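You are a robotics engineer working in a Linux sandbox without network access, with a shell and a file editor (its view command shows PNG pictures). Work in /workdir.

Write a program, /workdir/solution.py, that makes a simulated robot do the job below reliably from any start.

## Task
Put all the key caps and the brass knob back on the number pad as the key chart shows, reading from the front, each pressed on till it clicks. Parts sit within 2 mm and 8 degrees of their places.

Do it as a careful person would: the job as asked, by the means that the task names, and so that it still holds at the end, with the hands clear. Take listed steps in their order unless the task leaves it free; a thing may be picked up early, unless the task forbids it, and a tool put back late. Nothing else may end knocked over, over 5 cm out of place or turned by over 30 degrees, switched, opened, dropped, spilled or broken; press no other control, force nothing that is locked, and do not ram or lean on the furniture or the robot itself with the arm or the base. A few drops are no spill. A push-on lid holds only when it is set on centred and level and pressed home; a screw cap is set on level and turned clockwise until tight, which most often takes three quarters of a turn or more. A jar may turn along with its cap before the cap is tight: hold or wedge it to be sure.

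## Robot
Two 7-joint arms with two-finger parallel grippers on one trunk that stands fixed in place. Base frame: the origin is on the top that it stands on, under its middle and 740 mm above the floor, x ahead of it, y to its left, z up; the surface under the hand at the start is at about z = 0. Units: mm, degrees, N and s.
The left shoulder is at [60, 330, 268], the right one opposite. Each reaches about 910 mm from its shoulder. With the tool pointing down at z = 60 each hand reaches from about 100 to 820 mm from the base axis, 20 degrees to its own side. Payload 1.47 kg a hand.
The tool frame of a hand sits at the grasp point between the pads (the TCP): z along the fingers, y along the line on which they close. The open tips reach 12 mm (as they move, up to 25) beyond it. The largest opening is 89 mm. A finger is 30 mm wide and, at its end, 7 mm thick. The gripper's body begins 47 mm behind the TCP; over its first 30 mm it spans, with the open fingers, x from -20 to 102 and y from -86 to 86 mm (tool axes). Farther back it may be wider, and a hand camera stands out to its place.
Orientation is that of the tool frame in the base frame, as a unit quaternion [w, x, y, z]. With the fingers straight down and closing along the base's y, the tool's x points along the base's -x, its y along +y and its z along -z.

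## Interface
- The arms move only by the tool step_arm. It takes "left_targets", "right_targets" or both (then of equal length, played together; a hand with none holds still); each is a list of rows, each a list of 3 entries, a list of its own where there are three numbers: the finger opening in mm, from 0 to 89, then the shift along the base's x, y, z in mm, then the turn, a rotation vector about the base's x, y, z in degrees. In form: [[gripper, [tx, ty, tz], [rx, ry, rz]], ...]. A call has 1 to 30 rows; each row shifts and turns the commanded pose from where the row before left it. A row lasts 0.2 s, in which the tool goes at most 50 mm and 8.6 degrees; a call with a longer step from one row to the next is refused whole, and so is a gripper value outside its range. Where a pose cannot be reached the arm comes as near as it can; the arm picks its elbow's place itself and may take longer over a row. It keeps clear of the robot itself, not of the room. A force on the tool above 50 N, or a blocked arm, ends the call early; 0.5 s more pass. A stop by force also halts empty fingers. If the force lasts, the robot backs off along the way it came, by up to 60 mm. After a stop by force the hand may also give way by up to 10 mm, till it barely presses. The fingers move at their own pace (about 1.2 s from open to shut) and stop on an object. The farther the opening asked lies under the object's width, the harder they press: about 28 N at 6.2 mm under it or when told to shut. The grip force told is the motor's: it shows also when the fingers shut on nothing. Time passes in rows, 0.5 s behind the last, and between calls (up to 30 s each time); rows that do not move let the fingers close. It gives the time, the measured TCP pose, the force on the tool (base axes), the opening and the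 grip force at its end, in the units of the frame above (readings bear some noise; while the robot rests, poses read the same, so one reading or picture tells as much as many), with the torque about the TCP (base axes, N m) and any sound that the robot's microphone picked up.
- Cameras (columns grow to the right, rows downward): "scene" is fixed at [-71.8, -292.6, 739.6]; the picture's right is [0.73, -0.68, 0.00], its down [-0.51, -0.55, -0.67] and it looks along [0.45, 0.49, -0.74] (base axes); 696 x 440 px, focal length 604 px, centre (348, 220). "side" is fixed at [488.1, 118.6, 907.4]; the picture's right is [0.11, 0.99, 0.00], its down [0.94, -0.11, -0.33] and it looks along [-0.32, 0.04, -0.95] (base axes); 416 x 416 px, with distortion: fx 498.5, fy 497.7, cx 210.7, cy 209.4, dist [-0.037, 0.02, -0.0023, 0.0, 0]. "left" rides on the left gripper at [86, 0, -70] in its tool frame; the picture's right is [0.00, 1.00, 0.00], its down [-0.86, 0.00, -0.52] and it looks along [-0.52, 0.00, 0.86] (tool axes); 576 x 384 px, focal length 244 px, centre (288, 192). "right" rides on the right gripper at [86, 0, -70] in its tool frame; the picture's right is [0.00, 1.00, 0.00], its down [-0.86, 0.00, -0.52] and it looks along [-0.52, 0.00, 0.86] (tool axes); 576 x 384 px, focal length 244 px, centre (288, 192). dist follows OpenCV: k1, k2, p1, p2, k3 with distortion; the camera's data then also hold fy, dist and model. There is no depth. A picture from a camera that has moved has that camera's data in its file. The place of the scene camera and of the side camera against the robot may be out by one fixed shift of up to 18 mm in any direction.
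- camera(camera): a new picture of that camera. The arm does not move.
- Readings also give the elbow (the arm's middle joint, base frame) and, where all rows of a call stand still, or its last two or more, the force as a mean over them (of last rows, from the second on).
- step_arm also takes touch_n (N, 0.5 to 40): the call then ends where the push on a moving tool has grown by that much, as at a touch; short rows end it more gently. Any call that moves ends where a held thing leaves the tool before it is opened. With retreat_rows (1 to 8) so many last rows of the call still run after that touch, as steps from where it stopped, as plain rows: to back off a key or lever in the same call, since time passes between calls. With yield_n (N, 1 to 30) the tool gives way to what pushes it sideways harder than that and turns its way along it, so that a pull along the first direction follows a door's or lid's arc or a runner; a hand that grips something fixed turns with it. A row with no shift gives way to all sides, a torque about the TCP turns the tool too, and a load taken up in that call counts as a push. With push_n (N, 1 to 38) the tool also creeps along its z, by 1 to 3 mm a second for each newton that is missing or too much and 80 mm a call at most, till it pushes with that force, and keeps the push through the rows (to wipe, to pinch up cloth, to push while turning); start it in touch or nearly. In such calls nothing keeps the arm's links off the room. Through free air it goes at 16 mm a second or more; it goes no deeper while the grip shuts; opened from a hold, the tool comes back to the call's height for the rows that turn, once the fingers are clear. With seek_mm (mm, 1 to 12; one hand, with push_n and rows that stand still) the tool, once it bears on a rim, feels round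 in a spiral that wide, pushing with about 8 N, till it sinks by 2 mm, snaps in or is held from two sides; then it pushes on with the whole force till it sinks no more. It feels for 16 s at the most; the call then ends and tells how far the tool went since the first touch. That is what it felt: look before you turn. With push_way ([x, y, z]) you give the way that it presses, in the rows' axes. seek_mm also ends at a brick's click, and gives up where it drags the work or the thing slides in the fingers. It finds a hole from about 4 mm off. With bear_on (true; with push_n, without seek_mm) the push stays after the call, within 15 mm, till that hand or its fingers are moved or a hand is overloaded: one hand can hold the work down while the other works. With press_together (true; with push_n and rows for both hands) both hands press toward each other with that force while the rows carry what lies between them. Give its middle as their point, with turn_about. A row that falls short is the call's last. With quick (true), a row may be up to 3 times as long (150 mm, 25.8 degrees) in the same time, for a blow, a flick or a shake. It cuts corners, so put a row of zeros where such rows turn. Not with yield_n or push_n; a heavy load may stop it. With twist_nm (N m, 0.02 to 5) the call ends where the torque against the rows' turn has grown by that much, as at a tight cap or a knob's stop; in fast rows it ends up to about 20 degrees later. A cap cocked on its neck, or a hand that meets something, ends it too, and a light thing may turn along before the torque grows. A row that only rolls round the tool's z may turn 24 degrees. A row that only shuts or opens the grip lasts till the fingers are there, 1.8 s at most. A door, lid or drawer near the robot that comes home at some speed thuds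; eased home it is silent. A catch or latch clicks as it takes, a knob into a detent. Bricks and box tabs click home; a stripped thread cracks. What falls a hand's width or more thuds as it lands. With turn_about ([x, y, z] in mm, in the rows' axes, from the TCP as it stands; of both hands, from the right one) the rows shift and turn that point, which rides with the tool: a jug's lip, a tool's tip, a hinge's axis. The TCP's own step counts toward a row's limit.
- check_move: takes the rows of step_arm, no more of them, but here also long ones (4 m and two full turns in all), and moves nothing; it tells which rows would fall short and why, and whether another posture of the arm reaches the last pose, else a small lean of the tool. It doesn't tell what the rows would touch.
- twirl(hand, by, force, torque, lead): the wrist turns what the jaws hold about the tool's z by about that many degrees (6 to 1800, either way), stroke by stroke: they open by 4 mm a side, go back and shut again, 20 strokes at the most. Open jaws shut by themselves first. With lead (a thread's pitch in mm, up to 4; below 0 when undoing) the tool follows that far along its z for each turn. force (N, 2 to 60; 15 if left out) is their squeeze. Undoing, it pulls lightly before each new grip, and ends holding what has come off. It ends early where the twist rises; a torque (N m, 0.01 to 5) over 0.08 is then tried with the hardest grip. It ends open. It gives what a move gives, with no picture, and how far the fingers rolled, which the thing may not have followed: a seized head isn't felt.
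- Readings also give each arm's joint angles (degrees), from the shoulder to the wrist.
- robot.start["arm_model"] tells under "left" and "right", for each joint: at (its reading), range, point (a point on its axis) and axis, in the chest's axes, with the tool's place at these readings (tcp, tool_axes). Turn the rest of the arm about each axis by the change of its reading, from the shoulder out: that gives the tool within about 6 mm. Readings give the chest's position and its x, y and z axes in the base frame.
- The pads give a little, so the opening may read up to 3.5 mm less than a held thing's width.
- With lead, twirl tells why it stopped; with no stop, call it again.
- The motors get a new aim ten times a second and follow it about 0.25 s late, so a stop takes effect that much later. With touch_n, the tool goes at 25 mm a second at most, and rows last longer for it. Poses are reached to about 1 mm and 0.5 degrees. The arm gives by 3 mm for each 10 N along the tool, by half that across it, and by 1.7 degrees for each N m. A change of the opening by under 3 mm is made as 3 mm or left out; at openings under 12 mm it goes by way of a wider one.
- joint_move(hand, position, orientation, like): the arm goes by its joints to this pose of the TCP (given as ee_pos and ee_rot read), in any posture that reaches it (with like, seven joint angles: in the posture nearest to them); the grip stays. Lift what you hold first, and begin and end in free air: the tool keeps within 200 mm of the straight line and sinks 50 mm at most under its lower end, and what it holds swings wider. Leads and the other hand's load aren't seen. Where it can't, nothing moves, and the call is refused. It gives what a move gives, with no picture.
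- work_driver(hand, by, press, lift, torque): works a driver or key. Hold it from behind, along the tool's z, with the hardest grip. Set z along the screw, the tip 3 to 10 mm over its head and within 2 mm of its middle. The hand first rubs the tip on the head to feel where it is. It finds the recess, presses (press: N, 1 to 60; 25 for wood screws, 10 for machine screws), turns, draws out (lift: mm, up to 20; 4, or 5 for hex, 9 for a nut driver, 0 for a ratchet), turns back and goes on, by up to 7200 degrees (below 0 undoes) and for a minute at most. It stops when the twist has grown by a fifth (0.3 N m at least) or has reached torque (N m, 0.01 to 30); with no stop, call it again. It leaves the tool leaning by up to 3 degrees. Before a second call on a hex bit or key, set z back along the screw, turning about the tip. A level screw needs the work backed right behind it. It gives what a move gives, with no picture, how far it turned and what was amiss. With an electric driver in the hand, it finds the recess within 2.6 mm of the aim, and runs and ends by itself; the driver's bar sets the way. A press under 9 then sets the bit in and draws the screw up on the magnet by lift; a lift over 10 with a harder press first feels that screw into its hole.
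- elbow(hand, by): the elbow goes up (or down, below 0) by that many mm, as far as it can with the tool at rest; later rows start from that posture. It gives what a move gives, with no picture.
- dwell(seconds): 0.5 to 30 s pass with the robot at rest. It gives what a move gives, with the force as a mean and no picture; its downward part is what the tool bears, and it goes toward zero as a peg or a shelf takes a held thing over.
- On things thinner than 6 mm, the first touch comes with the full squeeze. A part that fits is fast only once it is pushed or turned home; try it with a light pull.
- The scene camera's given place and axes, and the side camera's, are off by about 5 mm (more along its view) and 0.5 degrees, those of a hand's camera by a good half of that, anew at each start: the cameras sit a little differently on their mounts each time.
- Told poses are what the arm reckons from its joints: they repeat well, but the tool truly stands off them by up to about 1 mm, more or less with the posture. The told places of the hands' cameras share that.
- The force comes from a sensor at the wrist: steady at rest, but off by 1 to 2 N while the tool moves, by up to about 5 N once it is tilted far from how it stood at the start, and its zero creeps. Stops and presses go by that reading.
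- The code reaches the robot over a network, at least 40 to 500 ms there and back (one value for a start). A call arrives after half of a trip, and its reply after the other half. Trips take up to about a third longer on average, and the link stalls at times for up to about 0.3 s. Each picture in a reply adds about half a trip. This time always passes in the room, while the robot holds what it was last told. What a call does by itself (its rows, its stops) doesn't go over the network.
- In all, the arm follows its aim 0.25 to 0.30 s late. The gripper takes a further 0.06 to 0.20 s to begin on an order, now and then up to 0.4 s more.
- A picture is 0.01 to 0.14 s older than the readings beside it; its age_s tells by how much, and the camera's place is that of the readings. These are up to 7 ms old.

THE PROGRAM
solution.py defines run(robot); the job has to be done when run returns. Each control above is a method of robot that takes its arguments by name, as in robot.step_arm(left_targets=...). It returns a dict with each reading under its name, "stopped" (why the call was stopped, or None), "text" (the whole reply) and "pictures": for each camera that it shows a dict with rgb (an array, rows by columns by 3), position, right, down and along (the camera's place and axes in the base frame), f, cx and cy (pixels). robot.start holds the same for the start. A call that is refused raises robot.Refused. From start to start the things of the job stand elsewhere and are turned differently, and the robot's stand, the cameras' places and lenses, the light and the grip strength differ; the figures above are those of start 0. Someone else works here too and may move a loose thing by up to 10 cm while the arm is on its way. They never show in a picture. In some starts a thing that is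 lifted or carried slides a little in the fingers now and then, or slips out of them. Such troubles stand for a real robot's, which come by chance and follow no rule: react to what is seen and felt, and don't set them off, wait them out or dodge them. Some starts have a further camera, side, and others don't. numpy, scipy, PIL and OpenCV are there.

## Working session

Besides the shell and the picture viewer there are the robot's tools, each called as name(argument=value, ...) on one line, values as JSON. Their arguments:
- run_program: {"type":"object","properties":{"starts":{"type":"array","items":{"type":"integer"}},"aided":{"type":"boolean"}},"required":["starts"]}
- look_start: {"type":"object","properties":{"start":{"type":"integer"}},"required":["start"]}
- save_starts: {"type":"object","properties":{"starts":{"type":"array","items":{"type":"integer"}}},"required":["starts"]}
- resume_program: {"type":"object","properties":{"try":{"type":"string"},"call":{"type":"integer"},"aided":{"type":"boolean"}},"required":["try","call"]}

Start 0 reads:
t: 0.0
left_ee_pos: [326.2, 328.6, 261.3]
left_ee_rot: [0.0, 0.0, 1.0, 0.0]
left_wrist_force: [0.0, 0.0, 0.0]
left_moment: [0.0, 0.0, 0.0]
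left_opening: 88.8
left_grasp_force: 0.2
left_joint angles: [-55.9, -59.1, 38.3, 144.9, 32.1, 88.1, 145.0]
left_elbow: [-42.1, 121.1, 453.9]
right_ee_pos: [461.3, -39.9, 273.8]
right_ee_rot: [0.0, 0.0, 1.0, 0.0]
right_wrist_force: [0.0, 0.0, 0.0]
right_moment: [0.0, 0.0, 0.0]
right_opening: 88.8
right_grasp_force: 0.1
right_joint angles: [29.5, 3.4, 6.5, 105.4, -0.4, 71.2, -143.8]
right_elbow: [118.0, -291.2, 557.0]
chest position: [-0.1, 0.0, 268.1]
chest axes: [[1.0, 0.0, 0.0], [0.0, 1.0, 0.0], [0.0, 0.0, 1.0]]
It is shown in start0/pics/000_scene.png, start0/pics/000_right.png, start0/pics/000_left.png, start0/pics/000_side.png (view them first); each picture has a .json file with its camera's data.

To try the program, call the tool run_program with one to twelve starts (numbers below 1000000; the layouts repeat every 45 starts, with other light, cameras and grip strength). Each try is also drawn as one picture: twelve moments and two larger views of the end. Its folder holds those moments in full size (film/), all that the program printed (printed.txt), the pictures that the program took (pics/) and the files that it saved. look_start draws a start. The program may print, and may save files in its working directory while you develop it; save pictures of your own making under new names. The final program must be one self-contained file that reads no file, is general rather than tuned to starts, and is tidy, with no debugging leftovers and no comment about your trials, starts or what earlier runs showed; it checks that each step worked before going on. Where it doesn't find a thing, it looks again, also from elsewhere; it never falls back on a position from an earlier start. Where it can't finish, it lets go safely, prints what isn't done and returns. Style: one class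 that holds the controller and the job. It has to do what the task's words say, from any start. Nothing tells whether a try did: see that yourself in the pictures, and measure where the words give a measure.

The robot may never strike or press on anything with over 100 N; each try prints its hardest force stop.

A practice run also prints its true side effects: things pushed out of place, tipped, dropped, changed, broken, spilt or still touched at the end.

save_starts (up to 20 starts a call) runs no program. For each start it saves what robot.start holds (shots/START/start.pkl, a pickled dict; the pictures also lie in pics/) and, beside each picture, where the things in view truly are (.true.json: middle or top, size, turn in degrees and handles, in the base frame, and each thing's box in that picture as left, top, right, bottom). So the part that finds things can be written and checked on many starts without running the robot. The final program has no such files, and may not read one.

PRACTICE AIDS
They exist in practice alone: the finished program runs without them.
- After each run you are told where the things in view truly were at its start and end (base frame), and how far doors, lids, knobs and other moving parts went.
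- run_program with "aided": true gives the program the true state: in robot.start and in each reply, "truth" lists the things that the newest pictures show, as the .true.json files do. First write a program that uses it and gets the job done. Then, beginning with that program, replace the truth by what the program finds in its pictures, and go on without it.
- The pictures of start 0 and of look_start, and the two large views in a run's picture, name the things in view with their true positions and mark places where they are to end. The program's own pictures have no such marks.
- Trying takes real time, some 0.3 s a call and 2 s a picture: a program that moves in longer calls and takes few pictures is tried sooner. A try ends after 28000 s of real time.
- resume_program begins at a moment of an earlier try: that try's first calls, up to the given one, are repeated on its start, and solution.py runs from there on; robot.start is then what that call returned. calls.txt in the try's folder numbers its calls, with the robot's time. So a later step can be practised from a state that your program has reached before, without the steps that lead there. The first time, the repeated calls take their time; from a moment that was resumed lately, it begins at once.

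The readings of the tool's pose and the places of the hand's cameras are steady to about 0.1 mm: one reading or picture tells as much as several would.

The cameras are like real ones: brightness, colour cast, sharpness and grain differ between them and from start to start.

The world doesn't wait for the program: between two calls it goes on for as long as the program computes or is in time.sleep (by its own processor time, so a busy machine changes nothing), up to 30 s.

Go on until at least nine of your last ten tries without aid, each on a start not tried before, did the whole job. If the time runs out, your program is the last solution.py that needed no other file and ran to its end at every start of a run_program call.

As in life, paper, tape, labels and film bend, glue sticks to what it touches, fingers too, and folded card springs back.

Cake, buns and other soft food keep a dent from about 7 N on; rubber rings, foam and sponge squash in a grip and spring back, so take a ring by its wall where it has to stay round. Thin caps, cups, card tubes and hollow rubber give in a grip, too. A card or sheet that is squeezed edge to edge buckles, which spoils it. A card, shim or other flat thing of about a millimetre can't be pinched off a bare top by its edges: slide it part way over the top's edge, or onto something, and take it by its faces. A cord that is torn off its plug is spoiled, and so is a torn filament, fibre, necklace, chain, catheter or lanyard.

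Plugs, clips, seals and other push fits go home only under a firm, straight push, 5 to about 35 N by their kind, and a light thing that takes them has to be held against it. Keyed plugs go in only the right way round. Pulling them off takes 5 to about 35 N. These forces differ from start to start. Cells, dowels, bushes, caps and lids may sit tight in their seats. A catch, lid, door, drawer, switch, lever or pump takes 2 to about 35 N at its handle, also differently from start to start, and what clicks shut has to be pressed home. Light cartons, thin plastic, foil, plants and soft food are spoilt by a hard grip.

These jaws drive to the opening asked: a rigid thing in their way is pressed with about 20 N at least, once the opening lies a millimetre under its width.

```bash
cd /workdir && ls -laR . | head -50 && for f in start0/pics/*.json; do echo $f; cat $f; echo; done; nproc; python3 -V
```

```text
.:
total 16
drwxr-xr-x  4 agent agent 4096 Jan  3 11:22 .
drwxr-xr-x 22 root  root  4096 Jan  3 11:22 ..
drwxr-xr-x  2 agent agent 4096 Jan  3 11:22 pics
drwxr-xr-x  3 agent agent 4096 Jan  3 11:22 start0

./pics:
total 8
drwxr-xr-x 2 agent agent 4096 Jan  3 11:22 .
drwxr-xr-x 4 agent agent 4096 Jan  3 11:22 ..

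./start0:
total 12
drwxr-xr-x 3 agent agent 4096 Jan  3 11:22 .
drwxr-xr-x 4 agent agent 4096 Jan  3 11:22 ..
drwxr-xr-x 2 agent agent 4096 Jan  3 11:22 pics

./start0/pics:
total 1384
drwxr-xr-x 2 agent agent   4096 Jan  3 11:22 .
drwxr-xr-x 3 agent agent   4096 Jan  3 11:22 ..
-rw-r--r-- 1 agent agent    193 Jan  1  1970 000_left.json
-rw-r--r-- 1 agent agent 323863 Jan  1  1970 000_left.png
-rw-r--r-- 1 agent agent    191 Jan  1  1970 000_right.json
-rw-r--r-- 1 agent agent 311905 Jan  1  1970 000_right.png
-rw-r--r-- 1 agent agent    196 Jan  1  1970 000_scene.json
-rw-r--r-- 1 agent agent 509842 Jan  1  1970 000_scene.png
-rw-r--r-- 1 agent agent    267 Jan  1  1970 000_side.json
-rw-r--r-- 1 agent agent 237549 Jan  1  1970 000_side.png
start0/pics/000_left.json
{"position": [240.2, 329.3, 331.1], "right": [-0.0001, 1.0, 0.0006], "down": [0.8558, -0.0003, 0.5172], "along": [0.5172, 0.0006, -0.8558], "f": 244.0, "cx": 288.0, "cy": 192.0, "age_s": 0.021}
start0/pics/000_right.json
{"position": [375.5, -39.8, 343.8], "right": [0.001, 1.0, 0.0013], "down": [0.8556, -0.0016, 0.5177], "along": [0.5177, 0.0006, -0.8556], "f": 244.0, "cx": 288.0, "cy": 192.0, "age_s": 0.018}
start0/pics/000_scene.json
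{"position": [-71.8, -292.6, 739.6], "right": [0.7339, -0.6793, 0.0], "down": [-0.5059, -0.5465, -0.6674], "along": [0.4533, 0.4898, -0.7447], "f": 604.4, "cx": 348.0, "cy": 220.0, "age_s": 0.086}
start0/pics/000_side.json
{"position": [488.1, 118.6, 907.4], "right": [0.1119, 0.9937, 0.0], "down": [0.9391, -0.1057, -0.3269], "along": [-0.3249, 0.0366, -0.9451], "f": 498.5, "cx": 210.7, "cy": 209.4, "fy": 497.7, "dist": [-0.037, 0.02, -0.0023, 0.0, 0], "model": "radial", "age_s": 0.073}
2
Python 3.13.15
```

View /workdir/start0/pics/000_scene.png

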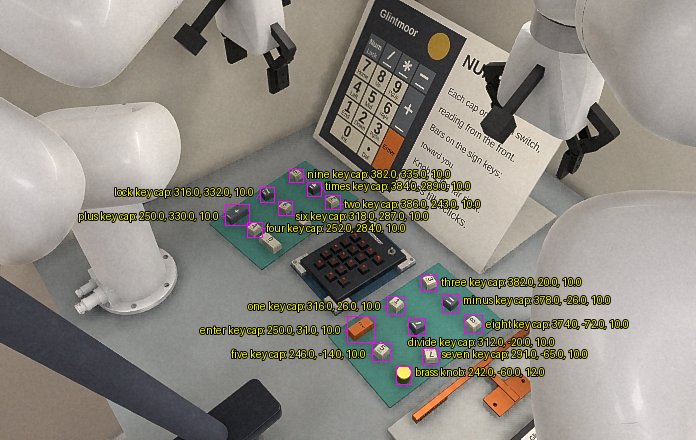

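View /workdir/start0/pics/000_right.png

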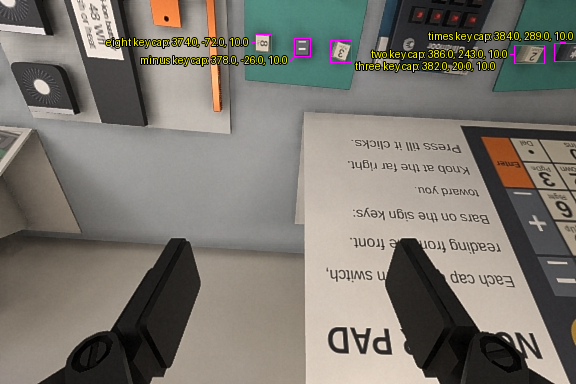

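View /workdir/start0/pics/000_left.png

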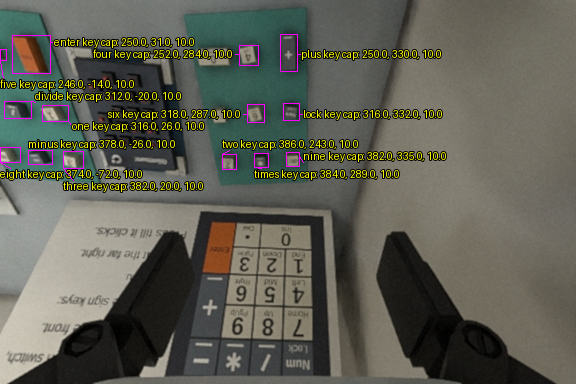

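View /workdir/start0/pics/000_side.png

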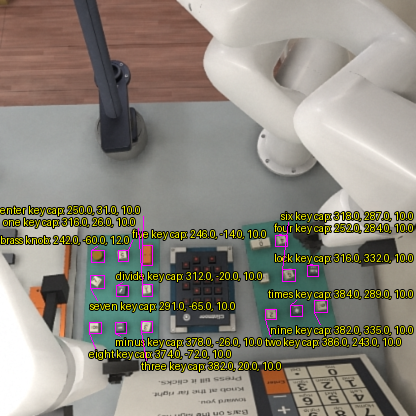

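save_starts(starts=[0,1,2,3,4,5,6,7,8,9,10,11,12,13,14,15,16,17,18,19])

```text
shots/0: start.pkl, pics/000_scene.true.json, pics/000_right.true.json, pics/000_left.true.json, pics/000_side.true.json
shots/1: start.pkl, pics/000_scene.true.json, pics/000_right.true.json, pics/000_left.true.json, pics/000_side.true.json
shots/2: start.pkl, pics/000_scene.true.json, pics/000_right.true.json, pics/000_left.true.json, pics/000_side.true.json
shots/3: start.pkl, pics/000_scene.true.json, pics/000_right.true.json, pics/000_left.true.json, pics/000_side.true.json
shots/4: start.pkl, pics/000_scene.true.json, pics/000_right.true.json, pics/000_left.true.json, pics/000_side.true.json
shots/5: start.pkl, pics/000_scene.true.json, pics/000_right.true.json, pics/000_left.true.json, pics/000_side.true.json
shots/6: start.pkl, pics/000_scene.true.json, pics/000_right.true.json, pics/000_left.true.json, pics/000_side.true.json
shots/7: start.pkl, pics/000_scene.true.json, pics/000_right.true.json, pics/000_left.true.json, pics/000_side.true.json
shots/8: start.pkl, pics/000_scene.true.json, pics/000_right.true.json, pics/000_left.true.json, pics/000_side.true.json
shots/9: start.pkl, pics/000_scene.true.json, pics/000_right.true.json, pics/000_left.true.json, pics/000_side.true.json
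shots/10: start.pkl, pics/000_scene.true.json, pics/000_right.true.json, pics/000_left.true.json, pics/000_side.true.json
shots/11: start.pkl, pics/000_scene.true.json, pics/000_right.true.json, pics/000_left.true.json, pics/000_side.true.json
shots/12: start.pkl, pics/000_scene.true.json, pics/000_right.true.json, pics/000_left.true.json, pics/000_side.true.json
shots/13: start.pkl, pics/000_scene.true.json, pics/000_right.true.json, pics/000_left.true.json, pics/000_side.true.json
shots/14: start.pkl, pics/000_scene.true.json, pics/000_right.true.json, pics/000_left.true.json, pics/000_side.true.json
shots/15: start.pkl, pics/000_scene.true.json, pics/000_right.true.json, pics/000_left.true.json, pics/000_side.true.json
shots/16: start.pkl, pics/000_scene.true.json, pics/000_right.true.json, pics/000_left.true.json, pics/000_side.true.json
shots/17: start.pkl, pics/000_scene.true.json, pics/000_right.true.json, pics/000_left.true.json, pics/000_side.true.json
shots/18: start.pkl, pics/000_scene.true.json, pics/000_right.true.json, pics/000_left.true.json, pics/000_side.true.json
shots/19: start.pkl, pics/000_scene.true.json, pics/000_right.true.json, pics/000_left.true.json, pics/000_side.true.json
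```

look_start(start=1)

```text
t: 0.0
left_ee_pos: [392.7, 506.6, 352.0]
left_ee_rot: [0.0, 0.0, 1.0, 0.0]
left_wrist_force: [0.0, 0.0, 0.0]
left_moment: [0.0, 0.0, 0.0]
left_opening: 88.8
left_grasp_force: 0.0
left_joint angles: [-53.5, -21.2, 20.5, 116.1, 7.3, 83.9, 144.9]
left_elbow: [39.0, 271.0, 558.8]
right_ee_pos: [463.8, 13.9, 311.8]
right_ee_rot: [-0.001, 0.003, 1.0, 0.002]
right_wrist_force: [0.0, 0.0, 0.0]
right_moment: [0.0, 0.0, 0.0]
right_opening: 88.8
right_grasp_force: 0.1
right_joint angles: [32.2, 10.2, 9.1, 90.8, -1.4, 79.1, -138.3]
right_elbow: [142.9, -268.0, 546.9]
chest position: [-0.1, -0.0, 267.9]
chest axes: [[1.0, -0.0004, 0.0], [0.0004, 1.0, 0.0], [0.0, 0.0, 1.0]]
pictures: runs/002_start1/pics/000_scene.png, runs/002_start1/pics/000_right.png, runs/002_start1/pics/000_left.png, runs/002_start1/pics/000_side.png
```

```bash
cd /workdir && cat shots/0/pics/000_scene.true.json; echo; ls shots/0 shots/0/pics; python3 -c "
import pickle
s=pickle.load(open('shots/0/start.pkl','rb'))
for k,v in s.items():
    if k=='pictures':
        for c,p in v.items(): print(c,{a:(b.shape if a=='rgb' else b) for a,b in p.items()})
    else: print(k,repr(v))
"
```

```text
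{"time_s": 0.0, "things": [{"name": "brass knob", "centre": [242.0, -60.0, 12.0], "size": [20.0, 20.0, 15.0], "yaw": 85.0, "tilt": 0, "foot_top_z": [4.0, 19.0], "box": [396, 366, 411, 384]}, {"name": "lock key cap", "centre": [316.0, 332.0, 10.0], "size": [18.0, 18.0, 12.0], "yaw": -98.0, "tilt": 0, "foot_top_z": [4.0, 16.0], "box": [260, 187, 274, 202]}, {"name": "divide key cap", "centre": [312.0, -20.0, 10.0], "size": [18.0, 18.0, 12.0], "yaw": -101.0, "tilt": 0, "foot_top_z": [4.0, 16.0], "box": [408, 318, 425, 335]}, {"name": "times key cap", "centre": [384.0, 289.0, 10.0], "size": [18.0, 18.0, 12.0], "yaw": -88.0, "tilt": 0, "foot_top_z": [4.0, 16.0], "box": [307, 182, 321, 196]}, {"name": "minus key cap", "centre": [378.0, -26.0, 10.0], "size": [18.0, 18.0, 12.0], "yaw": -90.0, "tilt": 0, "foot_top_z": [4.0, 16.0], "box": [442, 294, 459, 312]}, {"name": "seven key cap", "centre": [291.0, -65.0, 10.0], "size": [18.0, 18.0, 12.0], "yaw": 145.0, "tilt": 0, "foot_top_z": [4.0, 16.0], "box": [422, 348, 438, 364]}, {"name": "eight key cap", "centre": [374.0, -72.0, 10.0], "size": [18.0, 18.0, 12.0], "yaw": -5.0, "tilt": 0, "foot_top_z": [4.0, 16.0], "box": [464, 315, 482, 333]}, {"name": "nine key cap", "centre": [382.0, 335.0, 10.0], "size": [18.0, 18.0, 12.0], "yaw": 2.0, "tilt": 0, "foot_top_z": [4.0, 16.0], "box": [289, 169, 303, 182]}, {"name": "plus key cap", "centre": [250.0, 330.0, 10.0], "size": [18.0, 37.0, 12.0], "yaw": -88.0, "tilt": 0, "foot_top_z": [4.0, 16.0], "box": [225, 204, 249, 225]}, {"name": "four key cap", "centre": [252.0, 284.0, 10.0], "size": [18.0, 18.0, 12.0], "yaw": -82.0, "tilt": 0, "foot_top_z": [4.0, 16.0], "box": [247, 222, 262, 237]}, {"name": "five key cap", "centre": [246.0, -14.0, 10.0], "size": [18.0, 18.0, 12.0], "yaw": -85.0, "tilt":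 0, "foot_top_z": [4.0, 16.0], "box": [372, 343, 390, 361]}, {"name": "six key cap", "centre": [318.0, 287.0, 10.0], "size": [18.0, 18.0, 12.0], "yaw": -76.0, "tilt": 0, "foot_top_z": [4.0, 16.0], "box": [278, 201, 292, 215]}, {"name": "one key cap", "centre": [316.0, 26.0, 10.0], "size": [18.0, 18.0, 12.0], "yaw": -87.0, "tilt": 0, "foot_top_z": [4.0, 16.0], "box": [387, 296, 404, 314]}, {"name": "two key cap", "centre": [386.0, 243.0, 10.0], "size": [18.0, 18.0, 12.0], "yaw": -96.0, "tilt": 0, "foot_top_z": [4.0, 16.0], "box": [325, 195, 340, 209]}, {"name": "three key cap", "centre": [382.0, 20.0, 10.0], "size": [18.0, 18.0, 12.0], "yaw": -107.0, "tilt": 0, "foot_top_z": [4.0, 16.0], "box": [421, 275, 437, 291]}, {"name": "enter key cap", "centre": [250.0, 31.0, 10.0], "size": [18.0, 37.0, 12.0], "yaw": -95.0, "tilt": 0, "foot_top_z": [4.0, 16.0], "box": [347, 316, 374, 342]}]}
shots/0:
pics
start.pkl

shots/0/pics:
000_left.json
000_left.png
000_left.true.json
000_right.json
000_right.png
000_right.true.json
000_scene.json
000_scene.png
000_scene.true.json
000_side.json
000_side.png
000_side.true.json
stopped None
text 't: 0.0\nleft_ee_pos: [326.2, 328.6, 261.3]\nleft_ee_rot: [0.0, 0.0, 1.0, 0.0]\nleft_wrist_force: [0.0, 0.0, 0.0]\nleft_moment: [0.0, 0.0, 0.0]\nleft_opening: 88.8\nleft_grasp_force: 0.2\nleft_joint angles: [-55.9, -59.1, 38.3, 144.9, 32.1, 88.1, 145.0]\nleft_elbow: [-42.1, 121.1, 453.9]\nright_ee_pos: [461.3, -39.9, 273.8]\nright_ee_rot: [0.0, 0.0, 1.0, 0.0]\nright_wrist_force: [0.0, 0.0, 0.0]\nright_moment: [0.0, 0.0, 0.0]\nright_opening: 88.8\nright_grasp_force: 0.1\nright_joint angles: [29.5, 3.4, 6.5, 105.4, -0.4, 71.2, -143.8]\nright_elbow: [118.0, -291.2, 557.0]\nchest position: [-0.1, 0.0, 268.1]\nchest axes: [[1.0, 0.0, 0.0], [0.0, 1.0, 0.0],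 [0.0, 0.0, 1.0]]'
t 0.0
left_ee_pos [326.2, 328.6, 261.3]
left_ee_rot [0.0, 0.0, 1.0, 0.0]
left_wrist_force [0.0, 0.0, 0.0]
left_moment [0.0, 0.0, 0.0]
left_opening 88.8
left_grasp_force 0.2
left_joint angles [-55.9, -59.1, 38.3, 144.9, 32.1, 88.1, 145.0]
left_elbow [-42.1, 121.1, 453.9]
right_ee_pos [461.3, -39.9, 273.8]
right_ee_rot [0.0, 0.0, 1.0, 0.0]
right_wrist_force [0.0, 0.0, 0.0]
right_moment [0.0, 0.0, 0.0]
right_opening 88.8
right_grasp_force 0.1
right_joint angles [29.5, 3.4, 6.5, 105.4, -0.4, 71.2, -143.8]
right_elbow [118.0, -291.2, 557.0]
chest position [-0.1, 0.0, 268.1]
chest axes [[1.0, 0.0, 0.0], [0.0, 1.0, 0.0], [0.0, 0.0, 1.0]]
scene {'position': array([ -71.8, -292.6,  739.6]), 'right': array([ 0.7339, -0.6793,  0.    ]), 'down': array([-0.5059, -0.5465, -0.6674]), 'along': array([ 0.4533,  0.4898, -0.7447]), 'f': 604.4, 'cx': 348.0, 'cy': 220.0, 'age_s': 0.086, 'rgb': (440, 696, 3)}
right {'position': array([375.5, -39.8, 343.8]), 'right': array([0.001 , 1.    , 0.0013]), 'down': array([ 0.8556, -0.0016,  0.5177]), 'along': array([ 5.177e-01,  6.000e-04, -8.556e-01]), 'f': 244.0, 'cx': 288.0, 'cy': 192.0, 'age_s': 0.018, 'rgb': (384, 576, 3)}
left {'position': array([240.2, 329.3, 331.1]), 'right': array([-1.e-04,  1.e+00,  6.e-04]), 'down': array([ 8.558e-01, -3.000e-04,  5.172e-01]), 'along': array([ 5.172e-01,  6.000e-04, -8.558e-01]), 'f': 244.0, 'cx': 288.0, 'cy': 192.0, 'age_s': 0.021, 'rgb': (384, 576, 3)}
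side {'position': array([488.1, 118.6, 907.4]), 'right': array([0.1119, 0.9937, 0.    ]), 'down': array([ 0.9391, -0.1057, -0.3269]), 'along': array([-0.3249,  0.0366, -0.9451]), 'f': 498.5, 'cx': 210.7, 'cy': 209.4, 'fy': 497.7, 'dist': array([-0.037 ,  0.02  , -0.0023,  0.    ,  0.    ]), 'model': 'radial', 'age_s': 0.073, 'rgb': (416, 416, 3)}
arm_model {'left': {'at': [-55.9, -59.06, 38.31, 144.88, 32.15, 88.11, 145.03], 'range': [[-175.0, 175.0], [-116.0, 118.0], [-175.0, 175.0], [-3.0, 181.0], [-175.0, 175.0], [-95.0, 178.0], [-175.0, 175.0]], 'point': [[60.0, 330.0, 0.0], [60.0, 330.0, 0.0], [-80.9, 121.9, 150.7], [-42.1, 121.2, 186.0], [263.8, 285.0, 240.2], [263.8, 285.0, 240.2], [326.0, 328.5, 143.2]], 'axis': [[0.0, 0.0, -1.0], [-0.828, 0.5607, 0.0], [0.4809, 0.7102, -0.5142], [-0.471, 0.7039, 0.5316], [-0.8188, -0.5731, 0.0334], [-0.5734, 0.8193, -0.0002], [0.0002, 0.0004, 1.0]], 'slides': [False, False, False, False, False, False, False], 'tcp': [326.0, 328.5, -6.6], 'tool_axes': [[-1.0, -0.0003, 0.0002], [-0.0003, 1.0, -0.0004], [-0.0002, -0.0004, -1.0]]}, 'right': {'at': [29.52, 3.43, 6.54, 105.36, -0.4, 71.22, -143.78], 'range': [[-175.0, 175.0], [-116.0, 118.0], [-175.0, 175.0], [-3.0, 181.0], [-175.0, 175.0], [-95.0, 178.0], [-175.0, 175.0]], 'point': [[60.0, -330.0, 0.0], [60.0, -330.0, 0.0], [75.2, -321.4, 292.5], [117.6, -290.5, 289.4], [399.8, -84.8, 252.6], [399.8, -84.8, 252.6], [461.2, -39.9, 155.6]], 'axis': [[0.0, 0.0, 1.0], [-0.4928, 0.8702, 0.0], [0.052, 0.0295, 0.9982], [-0.5885, 0.8085, 0.0068], [0.7642, 0.559, -0.3216], [-0.5903, 0.8072, 0.0002], [0.0001, 0.0003, -1.0]], 'slides': [False, False, False, False, False, False, False], 'tcp': [461.2, -39.8, 5.8], 'tool_axes': [[-1.0, 0.0007, -0.0001], [0.0007, 1.0, 0.0003], [0.0001, 0.0003, -1.0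]]}}
```

View /workdir/runs/002_start1/pics/000_scene.png

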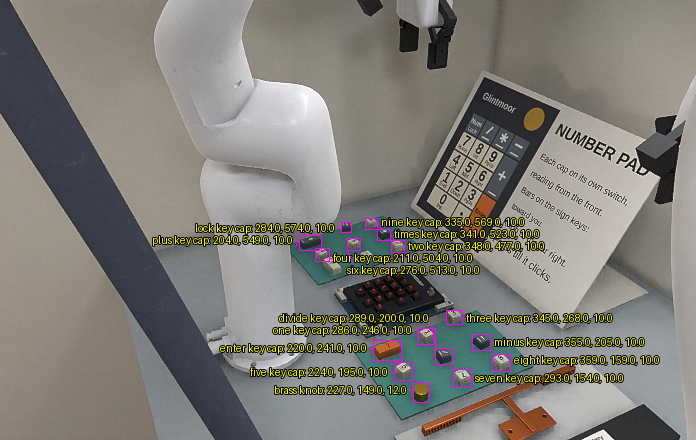

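save_starts(starts=[20,21,22,23,24,25,26,27,28,29,30,31,32,33,34,35,36,37,38,39])

```text
shots/20: start.pkl, pics/000_scene.true.json, pics/000_right.true.json, pics/000_left.true.json, pics/000_side.true.json
shots/21: start.pkl, pics/000_scene.true.json, pics/000_right.true.json, pics/000_left.true.json, pics/000_side.true.json
shots/22: start.pkl, pics/000_scene.true.json, pics/000_right.true.json, pics/000_left.true.json, pics/000_side.true.json
shots/23: start.pkl, pics/000_scene.true.json, pics/000_right.true.json, pics/000_left.true.json, pics/000_side.true.json
shots/24: start.pkl, pics/000_scene.true.json, pics/000_right.true.json, pics/000_left.true.json, pics/000_side.true.json
shots/25: start.pkl, pics/000_scene.true.json, pics/000_right.true.json, pics/000_left.true.json, pics/000_side.true.json
shots/26: start.pkl, pics/000_scene.true.json, pics/000_right.true.json, pics/000_left.true.json, pics/000_side.true.json
shots/27: start.pkl, pics/000_scene.true.json, pics/000_right.true.json, pics/000_left.true.json, pics/000_side.true.json
shots/28: start.pkl, pics/000_scene.true.json, pics/000_right.true.json, pics/000_left.true.json, pics/000_side.true.json
shots/29: start.pkl, pics/000_scene.true.json, pics/000_right.true.json, pics/000_left.true.json, pics/000_side.true.json
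shots/30: start.pkl, pics/000_scene.true.json, pics/000_right.true.json, pics/000_left.true.json, pics/000_side.true.json
shots/31: start.pkl, pics/000_scene.true.json, pics/000_right.true.json, pics/000_left.true.json, pics/000_side.true.json
shots/32: start.pkl, pics/000_scene.true.json, pics/000_right.true.json, pics/000_left.true.json, pics/000_side.true.json
shots/33: start.pkl, pics/000_scene.true.json, pics/000_right.true.json, pics/000_left.true.json, pics/000_side.true.json
shots/34: start.pkl, pics/000_scene.true.json, pics/000_right.true.json, pics/000_left.true.json, pics/000_side.true.json
shots/35: start.pkl, pics/000_scene.true.json, pics/000_right.true.json, pics/000_left.true.json, pics/000_side.true.json
shots/36: start.pkl, pics/000_scene.true.json, pics/000_right.true.json, pics/000_left.true.json, pics/000_side.true.json
shots/37: start.pkl, pics/000_scene.true.json, pics/000_right.true.json, pics/000_left.true.json, pics/000_side.true.json
shots/38: start.pkl, pics/000_scene.true.json, pics/000_right.true.json, pics/000_left.true.json, pics/000_side.true.json
shots/39: start.pkl, pics/000_scene.true.json, pics/000_right.true.json, pics/000_left.true.json, pics/000_side.true.json
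```

```bash
cd /workdir && mkdir -p dev && cat > dev/mont.py <<'E'
import pickle,sys,numpy as np,cv2
def mont(ids,cam,out,cols=3,sc=1.0):
    ims=[]
    for i in ids:
        s=pickle.load(open(f'shots/{i}/start.pkl','rb'))
        if cam not in s['pictures']: continue
        im=s['pictures'][cam]['rgb'][:,:,::-1].copy()
        cv2.putText(im,str(i),(5,25),0,0.9,(0,255,255),2)
        ims.append(im)
    h=max(i.shape[0] for i in ims);w=max(i.shape[1] for i in ims)
    rows=(len(ims)+cols-1)//cols
    M=np.zeros((rows*h,cols*w,3),np.uint8)
    for k,im in enumerate(ims):
        M[k//cols*h:k//cols*h+im.shape[0],k%cols*w:k%cols*w+im.shape[1]]=im
    cv2.imwrite(out,cv2.resize(M,None,fx=sc,fy=sc,interpolation=cv2.INTER_AREA))
if __name__=='__main__':
    mont(range(0,9),'scene','dev/m0.png')
    mont(range(9,20),'scene','dev/m1.png')
E
python3 dev/mont.py
```

```text
(no output)
```

save_starts(starts=[40,41,42,43,44,45,46,47])

```text
shots/40: start.pkl, pics/000_scene.true.json, pics/000_right.true.json, pics/000_left.true.json, pics/000_side.true.json
shots/41: start.pkl, pics/000_scene.true.json, pics/000_right.true.json, pics/000_left.true.json, pics/000_side.true.json
shots/42: start.pkl, pics/000_scene.true.json, pics/000_right.true.json, pics/000_left.true.json, pics/000_side.true.json
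shots/43: start.pkl, pics/000_scene.true.json, pics/000_right.true.json, pics/000_left.true.json, pics/000_side.true.json
shots/44: start.pkl, pics/000_scene.true.json, pics/000_right.true.json, pics/000_left.true.json, pics/000_side.true.json
shots/45: start.pkl, pics/000_scene.true.json, pics/000_right.true.json, pics/000_left.true.json, pics/000_side.true.json
shots/46: start.pkl, pics/000_scene.true.json, pics/000_right.true.json, pics/000_left.true.json, pics/000_side.true.json
shots/47: start.pkl, pics/000_scene.true.json, pics/000_right.true.json, pics/000_left.true.json, pics/000_side.true.json
```

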